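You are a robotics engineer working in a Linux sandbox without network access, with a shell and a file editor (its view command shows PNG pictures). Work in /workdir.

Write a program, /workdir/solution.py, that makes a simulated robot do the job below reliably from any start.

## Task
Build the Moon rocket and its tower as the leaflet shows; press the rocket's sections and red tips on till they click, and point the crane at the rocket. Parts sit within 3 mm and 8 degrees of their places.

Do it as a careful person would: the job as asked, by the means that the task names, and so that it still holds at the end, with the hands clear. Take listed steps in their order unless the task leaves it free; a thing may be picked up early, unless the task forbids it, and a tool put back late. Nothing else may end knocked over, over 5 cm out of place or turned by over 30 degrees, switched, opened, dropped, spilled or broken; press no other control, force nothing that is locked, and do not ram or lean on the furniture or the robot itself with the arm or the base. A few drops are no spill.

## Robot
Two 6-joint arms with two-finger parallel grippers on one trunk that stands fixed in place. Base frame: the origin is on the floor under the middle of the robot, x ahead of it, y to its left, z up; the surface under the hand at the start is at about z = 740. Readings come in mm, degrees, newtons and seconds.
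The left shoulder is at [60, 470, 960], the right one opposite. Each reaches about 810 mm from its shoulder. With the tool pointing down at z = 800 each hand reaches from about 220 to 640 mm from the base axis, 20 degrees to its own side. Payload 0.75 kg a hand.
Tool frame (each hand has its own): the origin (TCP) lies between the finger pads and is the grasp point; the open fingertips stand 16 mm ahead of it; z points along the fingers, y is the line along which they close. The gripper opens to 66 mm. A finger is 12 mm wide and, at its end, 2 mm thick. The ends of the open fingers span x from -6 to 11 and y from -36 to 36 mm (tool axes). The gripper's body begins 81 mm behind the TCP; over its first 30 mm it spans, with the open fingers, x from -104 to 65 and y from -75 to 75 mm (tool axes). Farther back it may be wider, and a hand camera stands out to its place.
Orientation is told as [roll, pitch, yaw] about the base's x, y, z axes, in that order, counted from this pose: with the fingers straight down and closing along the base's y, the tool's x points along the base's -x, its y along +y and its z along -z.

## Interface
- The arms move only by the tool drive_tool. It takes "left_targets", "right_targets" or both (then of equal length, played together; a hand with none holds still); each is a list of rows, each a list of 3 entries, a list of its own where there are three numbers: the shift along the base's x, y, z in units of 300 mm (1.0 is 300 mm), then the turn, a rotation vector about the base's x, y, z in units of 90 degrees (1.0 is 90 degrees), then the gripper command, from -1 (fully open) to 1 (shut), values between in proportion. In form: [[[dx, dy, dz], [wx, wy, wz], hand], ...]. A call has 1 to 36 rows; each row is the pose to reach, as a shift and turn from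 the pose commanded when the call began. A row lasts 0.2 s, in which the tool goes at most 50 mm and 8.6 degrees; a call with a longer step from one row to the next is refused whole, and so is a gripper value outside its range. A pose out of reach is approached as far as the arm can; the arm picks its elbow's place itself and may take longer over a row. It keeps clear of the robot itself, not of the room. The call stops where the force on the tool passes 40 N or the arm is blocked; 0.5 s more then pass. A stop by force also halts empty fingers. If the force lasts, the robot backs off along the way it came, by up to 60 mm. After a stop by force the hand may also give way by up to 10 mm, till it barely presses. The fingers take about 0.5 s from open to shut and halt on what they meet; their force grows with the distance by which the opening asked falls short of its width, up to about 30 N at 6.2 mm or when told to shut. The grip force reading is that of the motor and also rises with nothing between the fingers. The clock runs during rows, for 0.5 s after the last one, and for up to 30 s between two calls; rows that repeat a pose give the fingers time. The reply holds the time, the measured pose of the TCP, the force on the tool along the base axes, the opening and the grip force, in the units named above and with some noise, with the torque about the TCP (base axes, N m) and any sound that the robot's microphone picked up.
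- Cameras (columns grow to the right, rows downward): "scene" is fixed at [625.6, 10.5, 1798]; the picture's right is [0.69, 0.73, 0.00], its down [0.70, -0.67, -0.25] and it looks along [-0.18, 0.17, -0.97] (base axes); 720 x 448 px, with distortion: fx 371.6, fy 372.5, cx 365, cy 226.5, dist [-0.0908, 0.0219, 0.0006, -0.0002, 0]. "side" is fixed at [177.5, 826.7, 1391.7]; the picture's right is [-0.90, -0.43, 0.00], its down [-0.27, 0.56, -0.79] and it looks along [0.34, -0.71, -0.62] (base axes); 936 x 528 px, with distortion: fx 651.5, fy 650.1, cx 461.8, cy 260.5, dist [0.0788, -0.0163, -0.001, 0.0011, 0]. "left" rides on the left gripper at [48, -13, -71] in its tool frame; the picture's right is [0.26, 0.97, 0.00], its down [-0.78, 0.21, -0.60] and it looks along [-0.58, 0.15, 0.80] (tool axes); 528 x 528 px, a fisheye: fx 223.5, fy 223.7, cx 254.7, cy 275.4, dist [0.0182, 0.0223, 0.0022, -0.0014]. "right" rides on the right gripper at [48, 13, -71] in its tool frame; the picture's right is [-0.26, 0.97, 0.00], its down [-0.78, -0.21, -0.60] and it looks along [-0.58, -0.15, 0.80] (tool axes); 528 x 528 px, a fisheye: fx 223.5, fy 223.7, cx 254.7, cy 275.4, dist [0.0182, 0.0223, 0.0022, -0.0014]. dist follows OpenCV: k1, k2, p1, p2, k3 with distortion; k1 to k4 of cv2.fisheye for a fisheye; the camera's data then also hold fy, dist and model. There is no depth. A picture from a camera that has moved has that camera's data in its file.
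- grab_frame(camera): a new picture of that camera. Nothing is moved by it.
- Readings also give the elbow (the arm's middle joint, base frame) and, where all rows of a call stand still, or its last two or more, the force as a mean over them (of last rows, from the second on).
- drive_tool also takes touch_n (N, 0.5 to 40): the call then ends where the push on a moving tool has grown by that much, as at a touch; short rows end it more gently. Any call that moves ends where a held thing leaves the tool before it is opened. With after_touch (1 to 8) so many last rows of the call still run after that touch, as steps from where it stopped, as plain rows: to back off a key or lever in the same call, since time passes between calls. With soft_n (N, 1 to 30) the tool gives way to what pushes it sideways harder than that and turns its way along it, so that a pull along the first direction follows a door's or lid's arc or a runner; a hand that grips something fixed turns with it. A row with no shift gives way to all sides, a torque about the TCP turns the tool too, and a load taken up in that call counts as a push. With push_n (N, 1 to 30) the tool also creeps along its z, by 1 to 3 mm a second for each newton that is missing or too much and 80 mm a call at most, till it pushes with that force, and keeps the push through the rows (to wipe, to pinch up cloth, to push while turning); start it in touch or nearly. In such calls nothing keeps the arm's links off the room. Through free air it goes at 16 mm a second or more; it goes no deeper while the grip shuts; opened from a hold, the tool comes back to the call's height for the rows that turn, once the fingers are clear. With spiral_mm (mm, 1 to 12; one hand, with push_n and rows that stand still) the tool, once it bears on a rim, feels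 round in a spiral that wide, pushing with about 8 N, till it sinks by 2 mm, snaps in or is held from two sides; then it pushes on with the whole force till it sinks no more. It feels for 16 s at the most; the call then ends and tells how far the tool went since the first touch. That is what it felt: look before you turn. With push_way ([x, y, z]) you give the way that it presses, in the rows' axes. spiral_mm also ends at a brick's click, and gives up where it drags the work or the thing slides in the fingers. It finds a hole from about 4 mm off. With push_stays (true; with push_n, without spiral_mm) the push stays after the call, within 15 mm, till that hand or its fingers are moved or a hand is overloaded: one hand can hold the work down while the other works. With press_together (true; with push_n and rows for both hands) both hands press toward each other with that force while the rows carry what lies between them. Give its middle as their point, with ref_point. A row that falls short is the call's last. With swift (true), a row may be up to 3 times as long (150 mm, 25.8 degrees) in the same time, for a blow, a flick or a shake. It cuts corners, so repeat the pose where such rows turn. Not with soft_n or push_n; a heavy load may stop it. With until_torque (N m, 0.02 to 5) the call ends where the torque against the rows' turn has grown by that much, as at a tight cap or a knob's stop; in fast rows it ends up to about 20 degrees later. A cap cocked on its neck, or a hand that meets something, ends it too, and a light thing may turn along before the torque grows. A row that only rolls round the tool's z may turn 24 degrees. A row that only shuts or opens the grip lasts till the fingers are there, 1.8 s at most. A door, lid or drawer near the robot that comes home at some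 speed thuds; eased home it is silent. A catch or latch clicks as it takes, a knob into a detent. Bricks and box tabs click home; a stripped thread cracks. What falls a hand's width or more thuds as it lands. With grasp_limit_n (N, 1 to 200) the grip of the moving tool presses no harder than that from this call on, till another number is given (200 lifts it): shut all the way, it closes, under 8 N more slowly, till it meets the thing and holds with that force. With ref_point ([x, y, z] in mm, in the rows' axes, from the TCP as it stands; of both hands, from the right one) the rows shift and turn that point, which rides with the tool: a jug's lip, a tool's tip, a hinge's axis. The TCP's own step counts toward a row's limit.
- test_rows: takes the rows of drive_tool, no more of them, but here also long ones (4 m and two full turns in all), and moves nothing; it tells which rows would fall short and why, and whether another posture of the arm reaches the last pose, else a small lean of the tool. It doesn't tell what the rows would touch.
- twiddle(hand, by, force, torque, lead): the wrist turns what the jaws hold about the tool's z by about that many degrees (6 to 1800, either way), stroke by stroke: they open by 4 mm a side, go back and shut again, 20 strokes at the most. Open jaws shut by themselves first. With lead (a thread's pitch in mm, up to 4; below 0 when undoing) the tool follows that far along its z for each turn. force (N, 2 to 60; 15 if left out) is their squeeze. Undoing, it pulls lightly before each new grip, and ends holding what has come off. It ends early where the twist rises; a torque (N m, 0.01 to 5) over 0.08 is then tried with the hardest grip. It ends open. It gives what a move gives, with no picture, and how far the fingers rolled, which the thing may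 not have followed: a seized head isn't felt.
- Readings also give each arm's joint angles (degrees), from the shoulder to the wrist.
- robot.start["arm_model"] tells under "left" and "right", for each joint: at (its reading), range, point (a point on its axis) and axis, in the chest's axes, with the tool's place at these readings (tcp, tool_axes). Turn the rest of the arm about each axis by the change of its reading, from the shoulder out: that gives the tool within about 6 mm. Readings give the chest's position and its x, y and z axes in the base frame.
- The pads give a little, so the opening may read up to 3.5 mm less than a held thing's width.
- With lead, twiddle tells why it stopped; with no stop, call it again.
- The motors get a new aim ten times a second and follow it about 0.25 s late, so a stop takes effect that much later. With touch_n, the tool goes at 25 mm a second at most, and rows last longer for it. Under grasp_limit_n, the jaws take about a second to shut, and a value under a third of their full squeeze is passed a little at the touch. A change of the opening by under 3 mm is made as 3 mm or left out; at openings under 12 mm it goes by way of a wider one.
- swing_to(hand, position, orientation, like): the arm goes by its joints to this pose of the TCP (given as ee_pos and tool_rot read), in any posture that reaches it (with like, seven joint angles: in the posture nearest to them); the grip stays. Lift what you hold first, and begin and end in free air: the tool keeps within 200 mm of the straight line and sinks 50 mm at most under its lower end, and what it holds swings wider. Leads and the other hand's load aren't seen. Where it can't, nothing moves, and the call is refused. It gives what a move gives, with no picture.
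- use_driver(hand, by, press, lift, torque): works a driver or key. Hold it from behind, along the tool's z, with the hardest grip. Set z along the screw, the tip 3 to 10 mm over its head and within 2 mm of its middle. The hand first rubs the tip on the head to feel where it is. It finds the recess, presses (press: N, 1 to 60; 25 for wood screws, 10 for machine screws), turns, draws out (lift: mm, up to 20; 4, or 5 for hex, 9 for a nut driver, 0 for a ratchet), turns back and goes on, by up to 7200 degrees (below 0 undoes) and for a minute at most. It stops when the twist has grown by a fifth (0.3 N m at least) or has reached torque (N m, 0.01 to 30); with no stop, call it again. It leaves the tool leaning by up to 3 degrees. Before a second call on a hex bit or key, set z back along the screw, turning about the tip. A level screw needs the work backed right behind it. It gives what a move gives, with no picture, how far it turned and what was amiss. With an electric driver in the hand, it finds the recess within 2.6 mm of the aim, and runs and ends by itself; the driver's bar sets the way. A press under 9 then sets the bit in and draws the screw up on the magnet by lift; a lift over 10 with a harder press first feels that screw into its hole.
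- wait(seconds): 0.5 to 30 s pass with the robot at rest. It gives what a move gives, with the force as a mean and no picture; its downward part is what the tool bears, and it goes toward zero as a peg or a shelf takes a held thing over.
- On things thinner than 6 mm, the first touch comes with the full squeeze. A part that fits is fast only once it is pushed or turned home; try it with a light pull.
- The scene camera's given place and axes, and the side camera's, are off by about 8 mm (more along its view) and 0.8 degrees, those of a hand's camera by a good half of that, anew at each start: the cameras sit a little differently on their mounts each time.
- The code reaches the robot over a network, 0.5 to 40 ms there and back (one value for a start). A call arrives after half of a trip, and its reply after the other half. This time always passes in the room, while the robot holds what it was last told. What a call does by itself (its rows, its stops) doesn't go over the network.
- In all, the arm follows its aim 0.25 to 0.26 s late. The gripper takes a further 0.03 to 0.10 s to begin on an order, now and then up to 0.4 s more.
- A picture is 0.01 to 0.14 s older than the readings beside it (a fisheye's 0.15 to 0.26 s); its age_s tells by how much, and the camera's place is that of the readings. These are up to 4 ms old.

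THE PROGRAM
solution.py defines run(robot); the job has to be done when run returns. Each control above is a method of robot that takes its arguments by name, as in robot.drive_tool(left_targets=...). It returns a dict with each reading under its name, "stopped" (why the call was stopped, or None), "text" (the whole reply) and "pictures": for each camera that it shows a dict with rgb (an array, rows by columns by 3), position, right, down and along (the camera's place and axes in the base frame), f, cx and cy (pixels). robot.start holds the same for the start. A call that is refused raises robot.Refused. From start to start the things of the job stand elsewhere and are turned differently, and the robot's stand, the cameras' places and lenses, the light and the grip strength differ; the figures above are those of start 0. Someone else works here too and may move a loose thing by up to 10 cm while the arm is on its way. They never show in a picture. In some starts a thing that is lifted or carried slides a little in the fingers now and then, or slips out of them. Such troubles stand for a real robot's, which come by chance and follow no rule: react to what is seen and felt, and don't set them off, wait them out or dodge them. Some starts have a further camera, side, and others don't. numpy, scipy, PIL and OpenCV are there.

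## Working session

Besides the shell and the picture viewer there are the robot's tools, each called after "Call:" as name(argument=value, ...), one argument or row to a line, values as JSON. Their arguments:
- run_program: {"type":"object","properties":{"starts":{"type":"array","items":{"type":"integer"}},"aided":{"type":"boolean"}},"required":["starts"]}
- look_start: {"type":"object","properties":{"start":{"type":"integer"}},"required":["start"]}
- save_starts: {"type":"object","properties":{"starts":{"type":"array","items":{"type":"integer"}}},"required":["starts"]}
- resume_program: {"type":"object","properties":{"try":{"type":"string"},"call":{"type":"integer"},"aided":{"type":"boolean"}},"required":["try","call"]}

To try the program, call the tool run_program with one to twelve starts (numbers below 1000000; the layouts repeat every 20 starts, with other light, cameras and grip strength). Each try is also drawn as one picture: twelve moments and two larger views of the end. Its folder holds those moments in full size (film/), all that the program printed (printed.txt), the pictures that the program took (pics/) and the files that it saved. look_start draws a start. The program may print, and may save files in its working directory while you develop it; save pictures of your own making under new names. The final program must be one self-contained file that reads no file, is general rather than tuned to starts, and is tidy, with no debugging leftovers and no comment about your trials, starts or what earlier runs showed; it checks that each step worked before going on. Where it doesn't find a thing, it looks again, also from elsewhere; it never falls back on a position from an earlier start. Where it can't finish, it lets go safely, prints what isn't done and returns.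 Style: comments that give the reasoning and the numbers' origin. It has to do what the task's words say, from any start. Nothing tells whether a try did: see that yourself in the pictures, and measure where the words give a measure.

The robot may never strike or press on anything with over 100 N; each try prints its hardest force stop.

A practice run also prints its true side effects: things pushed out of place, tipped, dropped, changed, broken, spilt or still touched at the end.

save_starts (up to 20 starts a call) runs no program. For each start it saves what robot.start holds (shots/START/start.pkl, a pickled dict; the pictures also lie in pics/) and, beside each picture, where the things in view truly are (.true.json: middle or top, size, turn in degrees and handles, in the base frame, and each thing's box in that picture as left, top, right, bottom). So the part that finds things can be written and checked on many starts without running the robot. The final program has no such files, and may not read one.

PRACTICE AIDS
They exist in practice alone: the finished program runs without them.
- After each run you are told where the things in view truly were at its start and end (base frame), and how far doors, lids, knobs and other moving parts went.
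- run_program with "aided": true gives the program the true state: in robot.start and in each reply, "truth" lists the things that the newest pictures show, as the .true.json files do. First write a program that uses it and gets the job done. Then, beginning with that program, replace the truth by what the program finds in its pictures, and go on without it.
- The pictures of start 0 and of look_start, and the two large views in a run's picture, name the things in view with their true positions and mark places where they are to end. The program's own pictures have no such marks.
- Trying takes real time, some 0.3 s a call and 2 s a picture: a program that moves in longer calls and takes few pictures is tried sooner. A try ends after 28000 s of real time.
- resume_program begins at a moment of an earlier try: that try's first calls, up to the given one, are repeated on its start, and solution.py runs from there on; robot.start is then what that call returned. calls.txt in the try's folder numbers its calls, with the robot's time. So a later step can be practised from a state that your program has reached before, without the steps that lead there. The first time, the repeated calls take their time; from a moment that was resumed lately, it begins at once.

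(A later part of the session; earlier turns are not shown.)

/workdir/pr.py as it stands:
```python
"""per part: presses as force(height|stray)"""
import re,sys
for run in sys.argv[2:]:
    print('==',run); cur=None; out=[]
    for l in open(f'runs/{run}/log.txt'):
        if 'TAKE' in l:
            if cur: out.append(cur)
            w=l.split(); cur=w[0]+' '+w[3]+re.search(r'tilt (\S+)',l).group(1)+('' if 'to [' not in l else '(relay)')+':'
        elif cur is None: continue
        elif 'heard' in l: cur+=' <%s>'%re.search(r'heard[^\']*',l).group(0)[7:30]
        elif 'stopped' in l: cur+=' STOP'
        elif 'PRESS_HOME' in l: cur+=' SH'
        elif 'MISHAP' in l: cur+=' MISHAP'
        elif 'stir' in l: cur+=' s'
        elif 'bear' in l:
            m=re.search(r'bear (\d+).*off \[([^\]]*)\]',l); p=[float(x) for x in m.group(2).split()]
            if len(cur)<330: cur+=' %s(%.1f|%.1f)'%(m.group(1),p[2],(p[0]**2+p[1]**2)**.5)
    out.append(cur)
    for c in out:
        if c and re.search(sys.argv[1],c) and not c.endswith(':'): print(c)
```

Call:
run_program(
  starts=[76,77,78,79],
)

```text
start 76: the program ran to its end; ended at 1115 s after 602 calls; force stops 0; side effects: none; picture: runs/036_start76/film.png
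truly, at the start (base frame, mm): launch pad middle [390.0, 69.0, 758.0], turned -72.0 degrees; tail section middle [440.0, 395.0, 765.0], turned -90.0 degrees; red tail fin middle [332.0, 384.0, 761.0], turned -90.0 degrees; red tail fin middle [332.0, 289.0, 761.0], turned -90.0 degrees; red tail fin middle [374.0, 384.0, 761.0], turned -90.0 degrees; red tail fin middle [374.0, 289.0, 761.0], turned -90.0 degrees; strap-on booster middle [535.0, 320.0, 797.0], turned -90.0 degrees; tower section middle [559.0, -239.0, 800.0], turned -95.0 degrees; strap-on booster middle [535.0, 260.0, 797.0], turned -90.0 degrees; tower section middle [553.0, -299.0, 800.0], turned -95.0 degrees; yellow crane middle [476.0, -239.0, 759.0], turned 88.0 degrees; first stage middle [532.0, 395.0, 788.0], turned -90.0 degrees; black interstage ring middle [380.0, -145.0, 756.0], turned -95.0 degrees; second stage middle [563.0, -162.0, 776.0], turned -95.0 degrees; third stage middle [472.0, -146.0, 767.0], turned -95.0 degrees; silver capsule middle [373.0, -219.0, 761.0], turned -95.0 degrees
truly, at the end (base frame, mm): launch pad middle [390.0, 69.0, 758.0], turned -72.0 degrees; tail section middle [403.0, 32.0, 783.0], turned -117.0 degrees; red tail fin middle [384.0, -5.0, 779.0], turned -117.0 degrees; red tail fin middle [421.0, 68.0, 779.0], turned 63.0 degrees; red tail fin middle [366.0, 50.0, 779.0], turned 153.0 degrees; red tail fin middle [439.0, 13.0, 779.0], turned -26.0 degrees; strap-on booster middle [417.0, -11.0, 815.0], turned -139.0 degrees; tower section middle [366.0, 141.0, 918.0], turned -162.0 degrees; strap-on booster middle [389.0, 74.0, 815.0], turned -136.0 degrees; tower section middle [366.0, 141.0, 818.0], turned -162.0 degrees; yellow crane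 middle [373.0, 118.0, 977.0], turned -72.0 degrees; first stage middle [403.0, 32.0, 841.0], turned -133.0 degrees; black interstage ring middle [403.0, 32.0, 889.0], turned -131.0 degrees; second stage middle [403.0, 32.0, 925.0], turned -5.0 degrees; third stage middle [403.0, 32.0, 972.0], turned -141.0 degrees; silver capsule middle [403.0, 32.0, 1004.0], turned 180.0 degrees
Trying again: something near the capsule has been moved.
The rocket and its tower are built.

start 77: the program ran to its end; ended at 1276 s after 681 calls; force stops 0; side effects: none; picture: runs/036_start77/film.png
truly, at the start (base frame, mm): launch pad middle [403.0, -49.0, 758.0], turned -29.0 degrees; tail section middle [388.0, 308.0, 765.0], turned -92.0 degrees; red tail fin middle [280.0, 300.0, 761.0], turned -92.0 degrees; red tail fin middle [277.0, 205.0, 761.0], turned -92.0 degrees; red tail fin middle [322.0, 299.0, 761.0], turned -92.0 degrees; red tail fin middle [319.0, 204.0, 761.0], turned -92.0 degrees; strap-on booster middle [481.0, 230.0, 797.0], turned -92.0 degrees; tower section middle [485.0, -330.0, 800.0], turned -90.0 degrees; strap-on booster middle [479.0, 170.0, 797.0], turned -92.0 degrees; tower section middle [485.0, -390.0, 800.0], turned -90.0 degrees; yellow crane middle [391.0, -348.0, 759.0], turned 88.0 degrees; first stage middle [480.0, 305.0, 788.0], turned -92.0 degrees; black interstage ring middle [298.0, -253.0, 756.0], turned -90.0 degrees; second stage middle [482.0, -253.0, 776.0], turned -90.0 degrees; third stage middle [390.0, -245.0, 767.0], turned -90.0 degrees; silver capsule middle [298.0, -327.0, 761.0], turned -90.0 degrees
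truly, at the end (base frame, mm): launch pad middle [403.0, -49.0, 758.0], turned -29.0 degrees; tail section middle [438.0, -68.0, 783.0], turned -164.0 degrees; red tail fin middle [478.0, -57.0, 779.0], turned 16.0 degrees; red tail fin middle [449.0, -108.0, 779.0], turned -75.0 degrees; red tail fin middle [399.0, -79.0, 779.0], turned -164.0 degrees; red tail fin middle [427.0, -29.0, 779.0], turned 105.0 degrees; strap-on booster middle [477.0, -90.0, 815.0], turned 143.0 degrees; tower section middle [338.0, -12.0, 918.0], turned -29.0 degrees; strap-on booster middle [399.0, -47.0, 815.0], turned -131.0 degrees; tower section middle [338.0, -12.0, 818.0], turned 61.0 degrees; yellow crane middle [359.0, -25.0, 977.0], turned -29.0 degrees; first stage middle [438.0, -68.0, 841.0], turned -38.0 degrees; black interstage ring middle [438.0, -68.0, 889.0], turned 163.0 degrees; second stage middle [438.0, -68.0, 925.0], turned 0.0 degrees; third stage middle [438.0, -68.0, 972.0], turned 146.0 degrees; silver capsule middle [438.0, -68.0, 1004.0], turned 132.0 degrees
Trying again: the escape isn't where it was.
The rocket and its tower are built.

start 78: the program ran to its end; ended at 1077 s after 597 calls; force stops 0; side effects: none; picture: runs/036_start78/film.png
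truly, at the start (base frame, mm): launch pad middle [411.0, 55.0, 758.0], turned -167.0 degrees; tail section middle [435.0, 402.0, 765.0], turned -97.0 degrees; red tail fin middle [326.0, 404.0, 761.0], turned -97.0 degrees; red tail fin middle [315.0, 309.0, 761.0], turned -97.0 degrees; red tail fin middle [368.0, 399.0, 761.0], turned -97.0 degrees; red tail fin middle [357.0, 304.0, 761.0], turned -97.0 degrees; strap-on booster middle [521.0, 317.0, 797.0], turned -97.0 degrees; tower section middle [535.0, -230.0, 800.0], turned -90.0 degrees; strap-on booster middle [514.0, 257.0, 797.0], turned -97.0 degrees; tower section middle [535.0, -290.0, 800.0], turned -90.0 degrees; yellow crane middle [435.0, -253.0, 759.0], turned -90.0 degrees; first stage middle [526.0, 392.0, 788.0], turned -97.0 degrees; black interstage ring middle [348.0, -153.0, 756.0], turned -90.0 degrees; second stage middle [532.0, -153.0, 776.0], turned -90.0 degrees; third stage middle [440.0, -145.0, 767.0], turned -90.0 degrees; silver capsule middle [348.0, -227.0, 761.0], turned -90.0 degrees
truly, at the end (base frame, mm): launch pad middle [411.0, 55.0, 758.0], turned -167.0 degrees; tail section middle [372.0, 46.0, 783.0], turned -122.0 degrees; red tail fin middle [394.0, 81.0, 779.0], turned 58.0 degrees; red tail fin middle [351.0, 11.0, 779.0], turned -121.0 degrees; red tail fin middle [337.0, 67.0, 779.0], turned 148.0 degrees; red tail fin middle [408.0, 24.0, 779.0], turned -31.0 degrees; strap-on booster middle [416.0, 56.0, 815.0], turned -89.0 degrees; tower section middle [484.0, 73.0, 918.0], turned -75.0 degrees; strap-on booster middle [329.0, 35.0, 815.0], turned -63.0 degrees; tower section middle [484.0, 73.0, 818.0], turned -76.0 degrees; yellow crane middle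 [461.0, 66.0, 977.0], turned -164.0 degrees; first stage middle [372.0, 46.0, 841.0], turned -172.0 degrees; black interstage ring middle [372.0, 46.0, 889.0], turned -19.0 degrees; second stage middle [372.0, 46.0, 925.0], turned -8.0 degrees; third stage middle [372.0, 46.0, 972.0], turned 24.0 degrees; silver capsule middle [372.0, 46.0, 1004.0], turned 42.0 degrees
Trying again: the tower sits too far askew in the fingers.
The rocket and its tower are built.

start 79: the program ran to its end; ended at 1167 s after 641 calls; force stops 0; side effects: none; picture: runs/036_start79/film.png
truly, at the start (base frame, mm): launch pad middle [425.0, 113.0, 758.0], turned -78.0 degrees; tail section middle [412.0, 465.0, 765.0], turned -175.0 degrees; red tail fin middle [283.0, 449.0, 761.0], turned -92.0 degrees; red tail fin middle [279.0, 354.0, 761.0], turned -92.0 degrees; red tail fin middle [325.0, 448.0, 761.0], turned -92.0 degrees; red tail fin middle [321.0, 353.0, 761.0], turned -92.0 degrees; strap-on booster middle [483.0, 377.0, 797.0], turned -92.0 degrees; tower section middle [496.0, -178.0, 800.0], turned -89.0 degrees; strap-on booster middle [481.0, 317.0, 797.0], turned -92.0 degrees; tower section middle [497.0, -238.0, 800.0], turned -89.0 degrees; yellow crane middle [397.0, -203.0, 759.0], turned -89.0 degrees; first stage middle [483.0, 452.0, 788.0], turned -92.0 degrees; black interstage ring middle [307.0, -106.0, 756.0], turned -89.0 degrees; second stage middle [491.0, -102.0, 776.0], turned -89.0 degrees; third stage middle [399.0, -96.0, 767.0], turned -89.0 degrees; silver capsule middle [309.0, -180.0, 761.0], turned -89.0 degrees
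truly, at the end (base frame, mm): launch pad middle [425.0, 113.0, 758.0], turned -78.0 degrees; tail section middle [434.0, 74.0, 783.0], turned 147.0 degrees; red tail fin middle [468.0, 51.0, 779.0], turned -33.0 degrees; red tail fin middle [412.0, 39.0, 779.0], turned -122.0 degrees; red tail fin middle [399.0, 96.0, 779.0], turned 147.0 degrees; red tail fin middle [456.0, 108.0, 779.0], turned 58.0 degrees; strap-on booster middle [424.0, 117.0, 815.0], turned -161.0 degrees; tower section middle [408.0, 186.0, 918.0], turned 13.0 degrees; strap-on booster middle [443.0, 30.0, 815.0], turned -146.0 degrees; tower section middle [409.0, 186.0, 818.0], turned -77.0 degrees; yellow crane middle [414.0, 162.0, 977.0], turned -77.0 degrees; first stage middle [434.0, 74.0, 841.0], turned -139.0 degrees; black interstage ring middle [434.0, 74.0, 889.0], turned -61.0 degrees; second stage middle [434.0, 74.0, 925.0], turned 1.0 degrees; third stage middle [434.0, 74.0, 972.0], turned -94.0 degrees; silver capsule middle [434.0, 74.0, 1004.0], turned -52.0 degrees
Trying again: the second isn't where it was.
The rocket and its tower are built.
```

```bash
cd /workdir && export OMP_NUM_THREADS=1 && cp -r src old/src_036 && cat > endv.py <<'E'
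"""crops of the last two pictures of runs, round the pad"""
import sys,glob,cv2,json,numpy as np
ims=[]
for run in sys.argv[1:]:
    F=sorted((f for f in glob.glob(f'runs/{run}/pics/*.png') if 'left' in f.split('/')[-1] or 'right' in f.split('/')[-1]),key=lambda f:int(f.split('/')[-1].split('_')[0]))[-2:]
    for f in F:
        im=cv2.resize(cv2.imread(f)[110:370,135:395],(390,390),interpolation=cv2.INTER_CUBIC); cv2.putText(im,run,(4,14),0,.5,(0,255,255)); ims.append(im)
ims+=[ims[0]*0]*(-len(ims)%4)
cv2.imwrite('v/a.png',np.vstack([np.hstack(ims[i:i+4]) for i in range(0,len(ims),4)]))
E
python endv.py 035_start73 035_start74 035_start75 036_start76 036_start77 036_start78 036_start79 035_start64; for s in 76 77 78 79; do echo == $s $(grep -c "heard: snap" runs/036_start$s/log.txt); grep -E "MISHAP|PUT_AWAY|DRAW|!!|SEARCH" runs/036_start$s/log.txt | grep -v "heard: snap'\]" | cut -c1-220; done; python pr.py tip 036_start76 036_start77 036_start78 036_start79 | cut -c1-300
```

```text
== 76 8
 293         !! ['stopped in row 4 (left hand): the held thing left the tool; the commanded pose is now the measured one']
 422       MISHAP something near the capsule has been moved
 422   751  SEARCH
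 458         !! ['stopped in row 1 (right hand): the held thing left the tool; the commanded pose is now the measured one']
== 77 8
 567       MISHAP the escape isn't where it was
 567  1051  SEARCH
== 78 8
 500       MISHAP the tower sits too far askew in the fingers
 500   872  PUT_AWAY
== 79 8
 334       MISHAP the second isn't where it was
 334   608  SEARCH
== 036_start76
224 tip-62: SH 4(-0.2|0.7) 8(-0.5|0.3) 12(-0.6|0.7) 16(-0.6|0.5) <snap> 20(-1.4|0.8) 12(-1.8|0.1) 4(-1.7|0.4) 0(-1.6|0.6)
256 tip-24: SH 4(1.0|0.2) 8(0.9|2.2) 8(1.0|2.6) 8(1.2|1.7) 12(1.4|0.8) 12(1.4|0.9) 12(1.4|0.8) 16(0.9|1.5) 16(1.0|1.4) <snap> 16(-0.1|1.6) 8(0.3|0.5) STOP 0(4.3|1.8)
== 036_start77
292 tip62: SH 4(-0.9|1.0) 4(-1.0|0.9) 4(-1.4|0.4) 8(-1.7|0.6) 12(-1.7|0.5) <snap> 16(-2.5|1.2) 8(-2.4|0.9) 0(-2.1|1.4)
327 tip43: 4(6.8|1.4) 4(7.0|0.9) 4(6.8|0.8) 8(6.8|0.4) 0(7.0|0.9) s 4(6.4|0.6) 8(6.4|0.7) 0(6.7|1.3) 4(6.5|0.4) 8(6.5|0.5) 0(6.5|0.7) s 4(6.5|0.7) 8(6.6|1.1) 8(6.6|1.0) 8(6.6|0.9) 0(6.7|0.5) s 4(6.6|0.5) 8(6.6|0.6) 0(7.2|1.0) 4(4.8|0.2) 8(4.6|0.7) 0(5.0|1.1) s SH 4(-0.1|0.6) 8(-0.1|1.1) 8(-0.0|1.5) 
== 036_start78
220 tip0: SH 4(-0.1|0.4) 8(-1.4|1.1) 8(-1.5|0.8) 8(-1.5|0.5) 12(-1.5|0.4) 16(-1.7|0.4) <snap> 20(-2.7|0.3) 12(-2.6|0.3) 4(-2.4|0.5) 0(-2.2|0.9)
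253 tip12: 4(5.0|1.3) 4(4.8|1.7) 4(4.5|1.3) 0(5.1|0.4) s SH 4(-0.0|0.7) 8(0.0|1.5) 8(-0.2|0.7) 8(-0.2|0.6) 12(-0.2|0.1) 16(-0.5|0.6) 20(-0.7|0.5) <snap> 24(-1.7|0.4) 16(-1.5|0.4) 8(-1.4|0.2) 0(-1.2|0.6)
== 036_start79
221 tip62: SH 4(-0.3|0.2) 8(-0.4|0.2) 12(-0.7|0.4) <snap> 16(-1.3|0.2) 8(-1.3|0.2) 0(-0.6|1.1)
250 tip-24: SH 4(-0.2|0.8) 4(-0.3|0.6) 8(-0.3|1.7) 8(-0.2|2.4) 8(-0.2|0.9) 12(-0.3|1.0) 12(-0.4|1.0) 12(-0.4|1.0) 16(-0.4|0.6) 20(-0.5|0.6) 24(-0.7|0.7) <snap> 28(-1.9|1.3) 20(-2.1|1.2) 12(-2.4|0.2) 4(-2.4|0.5) 0(-2.4|0.1)
```

View /workdir/v/a.png

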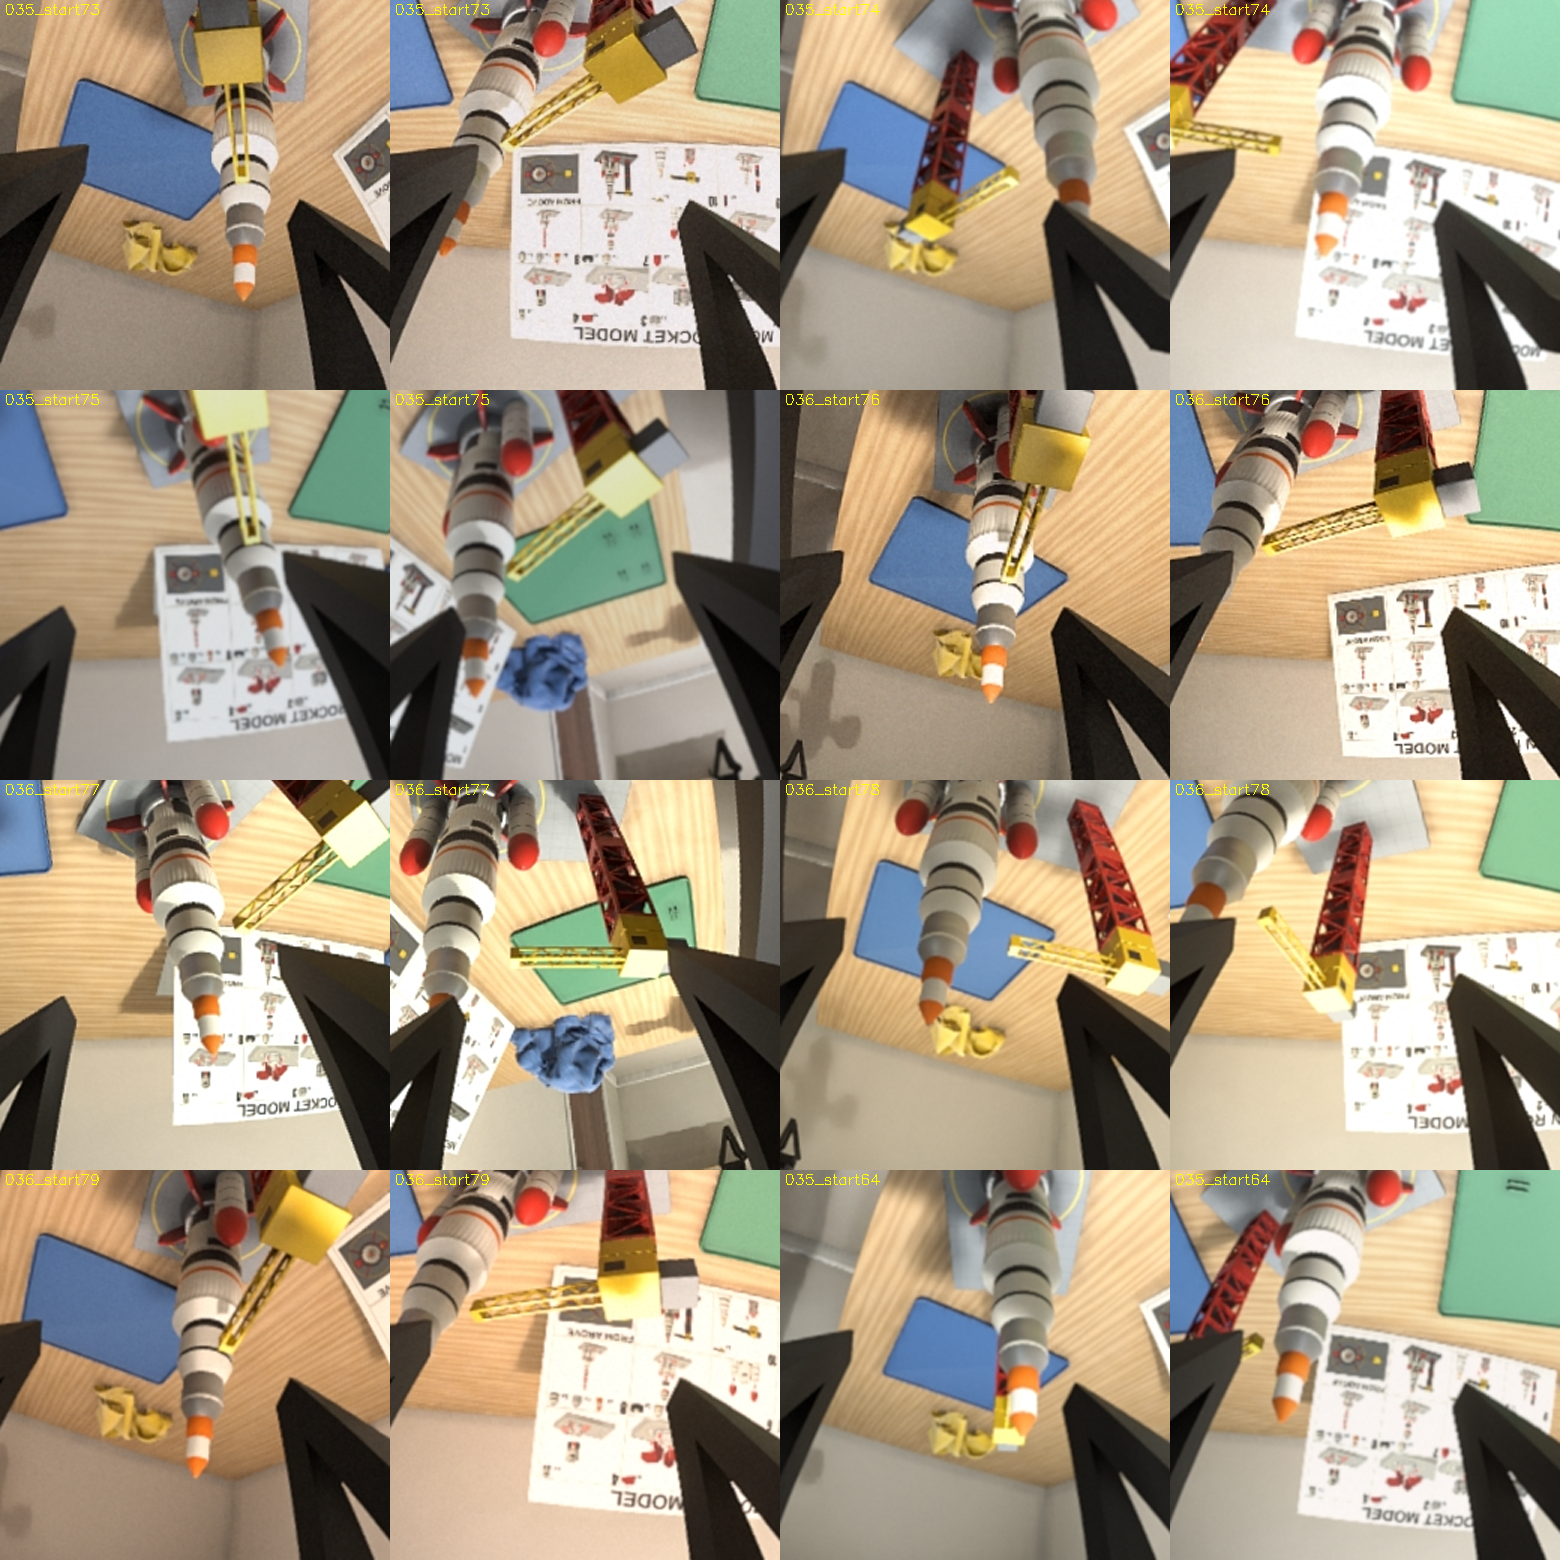

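Call:
run_program(
  starts=[80,81,82,85,87],
)

```text
start 80: the program ran to its end; ended at 1173 s after 657 calls; force stops 0; side effects: none; picture: runs/037_start80/film.png
truly, at the start (base frame, mm): launch pad middle [536.0, 151.0, 758.0], turned 18.0 degrees; tail section middle [496.0, 452.0, 765.0], turned 78.0 degrees; red tail fin middle [382.0, 434.0, 761.0], turned -90.0 degrees; red tail fin middle [382.0, 339.0, 761.0], turned -90.0 degrees; red tail fin middle [424.0, 434.0, 761.0], turned -90.0 degrees; red tail fin middle [424.0, 339.0, 761.0], turned -90.0 degrees; strap-on booster middle [585.0, 370.0, 797.0], turned -90.0 degrees; tower section middle [593.0, -191.0, 800.0], turned -96.0 degrees; strap-on booster middle [585.0, 310.0, 797.0], turned -90.0 degrees; tower section middle [587.0, -250.0, 800.0], turned -96.0 degrees; yellow crane middle [501.0, -175.0, 759.0], turned -147.0 degrees; first stage middle [582.0, 445.0, 788.0], turned -90.0 degrees; black interstage ring middle [416.0, -95.0, 756.0], turned -96.0 degrees; second stage middle [598.0, -114.0, 776.0], turned -96.0 degrees; third stage middle [508.0, -96.0, 767.0], turned -96.0 degrees; silver capsule middle [408.0, -168.0, 761.0], turned -96.0 degrees
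truly, at the end (base frame, mm): launch pad middle [517.0, 153.0, 758.0], turned 7.0 degrees; tail section middle [557.0, 158.0, 783.0], turned 52.0 degrees; red tail fin middle [582.0, 191.0, 779.0], turned 52.0 degrees; red tail fin middle [532.0, 126.0, 779.0], turned -128.0 degrees; red tail fin middle [524.0, 183.0, 779.0], turned 142.0 degrees; red tail fin middle [590.0, 134.0, 779.0], turned -38.0 degrees; strap-on booster middle [513.0, 153.0, 815.0], turned -90.0 degrees; tower section middle [443.0, 144.0, 918.0], turned -80.0 degrees; strap-on booster middle [601.0, 164.0, 815.0], turned -72.0 degrees; tower section middle [443.0, 144.0, 818.0], turned 8.0 degrees; yellow crane middle [467.0, 147.0, 977.0], turned 8.0 degrees; first stage middle [557.0, 158.0, 841.0], turned -90.0 degrees; black interstage ring middle [557.0, 158.0, 889.0], turned -64.0 degrees; second stage middle [557.0, 158.0, 925.0], turned -81.0 degrees; third stage middle [557.0, 158.0, 972.0], turned -63.0 degrees; silver capsule middle [557.0, 158.0, 1004.0], turned -52.0 degrees
Trying again: the tip isn't where it was.
The rocket and its tower are built.

start 81: the program ran to its end; ended at 1006 s after 564 calls; force stops 0; side effects: none; picture: runs/037_start81/film.png
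truly, at the start (base frame, mm): launch pad middle [413.0, 32.0, 758.0], turned 175.0 degrees; tail section middle [392.0, 398.0, 765.0], turned -87.0 degrees; red tail fin middle [284.0, 382.0, 761.0], turned -87.0 degrees; red tail fin middle [289.0, 287.0, 761.0], turned -87.0 degrees; red tail fin middle [326.0, 384.0, 761.0], turned -87.0 degrees; red tail fin middle [331.0, 289.0, 761.0], turned -87.0 degrees; strap-on booster middle [490.0, 328.0, 797.0], turned -87.0 degrees; tower section middle [499.0, -239.0, 800.0], turned -94.0 degrees; strap-on booster middle [493.0, 268.0, 797.0], turned -87.0 degrees; tower section middle [495.0, -299.0, 800.0], turned -94.0 degrees; yellow crane middle [390.0, -240.0, 759.0], turned -50.0 degrees; first stage middle [484.0, 403.0, 788.0], turned -87.0 degrees; black interstage ring middle [318.0, -149.0, 756.0], turned -94.0 degrees; second stage middle [502.0, -162.0, 776.0], turned -94.0 degrees; third stage middle [410.0, -148.0, 767.0], turned -94.0 degrees; silver capsule middle [313.0, -223.0, 761.0], turned -94.0 degrees
truly, at the end (base frame, mm): launch pad middle [413.0, 32.0, 758.0], turned 175.0 degrees; tail section middle [373.0, 35.0, 783.0], turned -140.0 degrees; red tail fin middle [399.0, 4.0, 779.0], turned -49.0 degrees; red tail fin middle [342.0, 9.0, 779.0], turned -140.0 degrees; red tail fin middle [346.0, 67.0, 779.0], turned 130.0 degrees; red tail fin middle [404.0, 62.0, 779.0], turned 40.0 degrees; strap-on booster middle [417.0, 31.0, 815.0], turned -69.0 degrees; tower section middle [487.0, 27.0, 918.0], turned -94.0 degrees; strap-on booster middle [329.0, 39.0, 815.0], turned -71.0 degrees; tower section middle [487.0, 26.0, 818.0], turned -95.0 degrees; yellow crane middle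 [463.0, 29.0, 977.0], turned 176.0 degrees; first stage middle [373.0, 35.0, 841.0], turned -130.0 degrees; black interstage ring middle [373.0, 35.0, 889.0], turned -57.0 degrees; second stage middle [373.0, 35.0, 925.0], turned -10.0 degrees; third stage middle [373.0, 35.0, 972.0], turned -41.0 degrees; silver capsule middle [373.0, 35.0, 1004.0], turned 153.0 degrees
The rocket and its tower are built.

start 82: the program ran to its end; ended at 1042 s after 564 calls; force stops 0; side effects: none; picture: runs/037_start82/film.png
truly, at the start (base frame, mm): launch pad middle [420.0, 47.0, 758.0], turned 136.0 degrees; tail section middle [390.0, 395.0, 765.0], turned -93.0 degrees; red tail fin middle [282.0, 389.0, 761.0], turned -93.0 degrees; red tail fin middle [277.0, 294.0, 761.0], turned -93.0 degrees; red tail fin middle [324.0, 387.0, 761.0], turned -93.0 degrees; red tail fin middle [319.0, 292.0, 761.0], turned -93.0 degrees; strap-on booster middle [482.0, 316.0, 797.0], turned -93.0 degrees; tower section middle [485.0, -230.0, 800.0], turned -90.0 degrees; strap-on booster middle [479.0, 256.0, 797.0], turned -93.0 degrees; tower section middle [485.0, -290.0, 800.0], turned -90.0 degrees; yellow crane middle [395.0, -282.0, 759.0], turned -38.0 degrees; first stage middle [482.0, 391.0, 788.0], turned -93.0 degrees; black interstage ring middle [298.0, -153.0, 756.0], turned -90.0 degrees; second stage middle [482.0, -153.0, 776.0], turned -90.0 degrees; third stage middle [390.0, -145.0, 767.0], turned -90.0 degrees; silver capsule middle [298.0, -227.0, 761.0], turned -90.0 degrees
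truly, at the end (base frame, mm): launch pad middle [420.0, 47.0, 758.0], turned 136.0 degrees; tail section middle [391.0, 75.0, 783.0], turned -89.0 degrees; red tail fin middle [390.0, 116.0, 779.0], turned 91.0 degrees; red tail fin middle [391.0, 34.0, 779.0], turned -89.0 degrees; red tail fin middle [350.0, 74.0, 779.0], turned -179.0 degrees; red tail fin middle [432.0, 76.0, 779.0], turned 1.0 degrees; strap-on booster middle [423.0, 44.0, 815.0], turned -115.0 degrees; tower section middle [473.0, -5.0, 818.0], turned -134.0 degrees; strap-on booster middle [360.0, 106.0, 815.0], turned -112.0 degrees; tower section middle [473.0, -6.0, 918.0], turned 46.0 degrees; yellow crane middle [456.0, 11.0, 977.0], turned 136.0 degrees; first stage middle [391.0, 75.0, 841.0], turned -91.0 degrees; black interstage ring middle [391.0, 75.0, 889.0], turned -84.0 degrees; second stage middle [391.0, 75.0, 925.0], turned 14.0 degrees; third stage middle [391.0, 75.0, 972.0], turned 38.0 degrees; silver capsule middle [391.0, 75.0, 1004.0], turned 61.0 degrees
Trying again: the tip isn't where it was.
The rocket and its tower are built.

start 85: the program ran to its end; ended at 1340 s after 725 calls; force stops 0; side effects: none; picture: runs/037_start85/film.png
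truly, at the start (base frame, mm): launch pad middle [413.0, -48.0, 758.0], turned -120.0 degrees; tail section middle [435.0, 301.0, 765.0], turned -88.0 degrees; red tail fin middle [328.0, 286.0, 761.0], turned -88.0 degrees; red tail fin middle [331.0, 191.0, 761.0], turned -88.0 degrees; red tail fin middle [370.0, 288.0, 761.0], turned -88.0 degrees; red tail fin middle [373.0, 193.0, 761.0], turned -88.0 degrees; strap-on booster middle [533.0, 230.0, 797.0], turned -88.0 degrees; tower section middle [535.0, -330.0, 800.0], turned -90.0 degrees; strap-on booster middle [535.0, 170.0, 797.0], turned -88.0 degrees; tower section middle [535.0, -390.0, 800.0], turned -90.0 degrees; yellow crane middle [435.0, -352.0, 759.0], turned -90.0 degrees; first stage middle [527.0, 305.0, 788.0], turned -88.0 degrees; black interstage ring middle [348.0, -253.0, 756.0], turned -90.0 degrees; second stage middle [532.0, -253.0, 776.0], turned -90.0 degrees; third stage middle [440.0, -245.0, 767.0], turned -90.0 degrees; silver capsule middle [348.0, -327.0, 761.0], turned -90.0 degrees
truly, at the end (base frame, mm): launch pad middle [413.0, -48.0, 758.0], turned -120.0 degrees; tail section middle [393.0, -83.0, 783.0], turned -165.0 degrees; red tail fin middle [433.0, -72.0, 779.0], turned 15.0 degrees; red tail fin middle [354.0, -94.0, 779.0], turned -165.0 degrees; red tail fin middle [383.0, -43.0, 779.0], turned 104.0 degrees; red tail fin middle [404.0, -123.0, 779.0], turned -74.0 degrees; strap-on booster middle [371.0, -122.0, 815.0], turned -139.0 degrees; tower section middle [450.0, 16.0, 918.0], turned -30.0 degrees; strap-on booster middle [415.0, -45.0, 815.0], turned -142.0 degrees; tower section middle [450.0, 17.0, 818.0], turned 60.0 degrees; yellow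 crane middle [438.0, -5.0, 977.0], turned -120.0 degrees; first stage middle [393.0, -83.0, 841.0], turned -32.0 degrees; black interstage ring middle [393.0, -83.0, 889.0], turned -72.0 degrees; second stage middle [393.0, -83.0, 925.0], turned -93.0 degrees; third stage middle [393.0, -83.0, 972.0], turned -61.0 degrees; silver capsule middle [393.0, -83.0, 1004.0], turned 4.0 degrees
Trying again: the tip isn't in its place.
The rocket and its tower are built.

start 87: the program ran to its end; ended at 1450 s after 765 calls; force stops 0; side effects: none; picture: runs/037_start87/film.png
truly, at the start (base frame, mm): launch pad middle [478.0, -27.0, 758.0], turned -122.0 degrees; tail section middle [440.0, 295.0, 765.0], turned -90.0 degrees; red tail fin middle [332.0, 284.0, 761.0], turned -90.0 degrees; red tail fin middle [332.0, 189.0, 761.0], turned -90.0 degrees; red tail fin middle [374.0, 284.0, 761.0], turned -90.0 degrees; red tail fin middle [374.0, 189.0, 761.0], turned -90.0 degrees; strap-on booster middle [535.0, 220.0, 797.0], turned -90.0 degrees; tower section middle [542.0, -336.0, 800.0], turned -96.0 degrees; strap-on booster middle [535.0, 160.0, 797.0], turned -90.0 degrees; tower section middle [536.0, -396.0, 800.0], turned -96.0 degrees; yellow crane middle [440.0, -348.0, 759.0], turned -96.0 degrees; first stage middle [532.0, 295.0, 788.0], turned -90.0 degrees; black interstage ring middle [363.0, -240.0, 756.0], turned -96.0 degrees; second stage middle [546.0, -259.0, 776.0], turned -96.0 degrees; third stage middle [456.0, -242.0, 767.0], turned -96.0 degrees; silver capsule middle [356.0, -314.0, 761.0], turned -96.0 degrees
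truly, at the end (base frame, mm): launch pad middle [478.0, -27.0, 758.0], turned -122.0 degrees; tail section middle [457.0, -60.0, 783.0], turned -167.0 degrees; red tail fin middle [465.0, -100.0, 779.0], turned -77.0 degrees; red tail fin middle [447.0, -20.0, 779.0], turned 103.0 degrees; red tail fin middle [497.0, -51.0, 779.0], turned 13.0 degrees; red tail fin middle [417.0, -70.0, 779.0], turned -167.0 degrees; strap-on booster middle [433.0, -98.0, 815.0], turned -120.0 degrees; tower section middle [518.0, 37.0, 918.0], turned 59.0 degrees; strap-on booster middle [480.0, -23.0, 815.0], turned 180.0 degrees; tower section middle [518.0, 37.0, 818.0], turned 58.0 degrees; yellow crane middle [506.0, 15.0, 977.0], turned -119.0 degrees; first stage middle [457.0, -60.0, 841.0], turned -33.0 degrees; black interstage ring middle [457.0, -60.0, 889.0], turned -147.0 degrees; second stage middle [457.0, -60.0, 925.0], turned -24.0 degrees; third stage middle [457.0, -60.0, 972.0], turned -156.0 degrees; silver capsule middle [457.0, -60.0, 1004.0], turned -179.0 degrees
Trying again: the tip isn't where it was.
Trying again: the tip isn't where it was.
Trying again: something near the ring has been moved.
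The rocket and its tower are built.
```

```bash
cd /workdir && export OMP_NUM_THREADS=1 && python endv.py 037_start80 037_start81 037_start82 037_start85 037_start87; for s in 80 81 82 85 87; do echo == $s $(grep -c "heard: snap" runs/037_start$s/log.txt); grep -E "MISHAP|PUT_AWAY|DRAW|!!|SEARCH" runs/037_start$s/log.txt | grep -v "heard: snap'\]" | cut -c1-220; done; python pr.py tip 037_start80 037_start81 037_start82 037_start85 037_start87 | cut -c1-300
```

```text
== 80 8
  34    85  DRAW_PAD
 235       MISHAP the tip isn't where it was
 235   454  SEARCH
== 81 8
== 82 8
 207       MISHAP the tip isn't where it was
 207   410  SEARCH
== 85 8
 303         !! ['stopped in row 1 (left hand): the held thing left the tool; the commanded pose is now the measured one']
 352       MISHAP the tip isn't in its place
 352   673  SEARCH
 427         !! ['stopped in row 2 (left hand): the held thing left the tool; the commanded pose is now the measured one']
== 87 8
 365       MISHAP the tip isn't where it was
 365   732  SEARCH
 377       MISHAP the tip isn't where it was
 377   768  SEARCH
 430       MISHAP something near the ring has been moved
 430   851  SEARCH
== 037_start80
233 tip12: MISHAP
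243 tip12: 4(2.4|0.9) 0(2.4|1.1) SH 4(-0.1|0.5) 8(-0.2|0.5) 12(-0.4|0.4) 16(-0.5|0.7) <snap> 20(-1.6|0.5) 12(-1.6|0.6) 4(-1.5|0.6) 0(-1.5|1.4)
278 tip-34: SH 4(-0.8|0.9) 4(-0.9|0.5) 8(-1.0|0.5) 12(-0.8|0.4) 16(-1.0|1.6) 16(-1.0|1.5) 16(-0.9|0.6) 20(-0.9|0.5) <snap> 24(-1.9|0.7) 16(-2.0|0.6) 8(-1.9|1.0) 0(-1.8|1.5)
== 037_start81
215 tip62: 4(2.8|1.5) 0(3.1|1.4) SH 4(-0.6|0.7) 4(-0.6|0.7) 8(-0.8|0.3) 12(-1.2|0.2) <snap> 16(-1.8|0.6) 8(-1.8|0.6) 0(0.6|1.4)
249 tip12: SH 4(0.1|1.0) 4(0.1|1.0) 4(0.2|0.9) 8(0.1|0.8) 8(0.2|0.4) 12(-0.2|1.0) 12(0.3|1.3) 12(0.2|0.8) 16(-0.1|0.2) 20(-0.2|0.5) <snap> 24(-1.1|1.6) 16(-1.1|1.1) 8(-1.0|0.6) 0(-0.7|0.1)
== 037_start82
205 tip-62: MISHAP
215 tip-75: SH 4(-0.3|0.6) 8(-0.4|0.4) 12(-0.5|0.4) 16(-0.4|0.1) <snap> 20(-1.5|0.6) 12(-1.4|0.3) 4(-1.4|0.4) 0(-1.1|0.4)
249 tip12: SH 4(0.0|0.2) 8(-0.1|0.7) 12(-0.1|1.0) 12(-0.2|0.7) 12(-0.2|0.5) 16(-0.2|0.1) 20(-0.2|0.1) 24(-0.4|0.1) <snap> 28(-1.4|0.9) 20(-1.3|0.3) 12(-1.2|0.5) 4(-1.0|1.1) 0(-0.8|1.9)
== 037_start85
265 tip34: 4(5.8|1.8) 4(6.0|1.1) 4(6.0|0.4) 8(4.9|2.6) 8(4.9|2.7) 8(4.8|1.3) 0(5.2|0.5) s 4(4.2|0.8) 4(4.2|0.7) 8(0.5|2.2) 0(1.8|2.2) SH STOP 4(-1.6|2.0) 4(-5.9|2.3) 4(-11.0|2.0) 8(-14.1|1.6) 0(-13.3|2.4) 4(-1.9|2.9) 4(-7.4|2.8) 4(-12.9|0.6) 0(-12.8|2.4) 4(-2.5|2.5) 4(-5.0|2.5) 4(-8.0|2.4) 8(-12.5|2
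365 tip90: SH 4(-0.9|0.8) 4(-0.9|0.7) 4(-0.8|0.3) 8(-1.0|0.4) 12(-1.1|0.5) 16(-1.2|0.7) 16(-1.2|0.7) 16(-1.3|0.7) 20(-1.4|0.5) <snap> 24(-2.7|0.4) 16(-2.5|0.3) 8(-2.3|0.4) 0(-1.5|0.7)
404 tip43: SH STOP 4(-0.4|0.4) 8(-0.5|0.4) 12(-0.7|0.4) 16(-0.9|0.2) <snap> 20(-2.5|0.8) 12(-2.2|0.6) 4(-2.0|0.8) 0(-1.8|0.9)
== 037_start87
311 tip-54: SH 4(-0.3|0.9) 4(-0.0|0.4) 8(-0.1|0.1) 12(-0.4|0.6) <snap> 16(-1.2|0.9) 8(-1.0|1.2) 0(1.3|0.8)
342 tip0(relay): 4(2.7|2.3) 4(2.7|2.2) 4(1.7|1.7) 8(2.0|0.9) 8(2.0|0.9) 8(1.8|1.2) 0(8.3|2.2) MISHAP
375 tip0: MISHAP
385 tip12: SH 4(-0.2|0.7) 4(-0.2|0.7) 4(-0.3|0.5) 8(-0.4|0.3) 12(-0.3|1.8) 12(-0.2|2.3) 12(-0.4|0.9) 16(-0.6|0.3) <snap> 20(-1.3|0.9) 12(-1.2|0.4) 4(-1.1|1.4) 0(-1.0|0.9)
```

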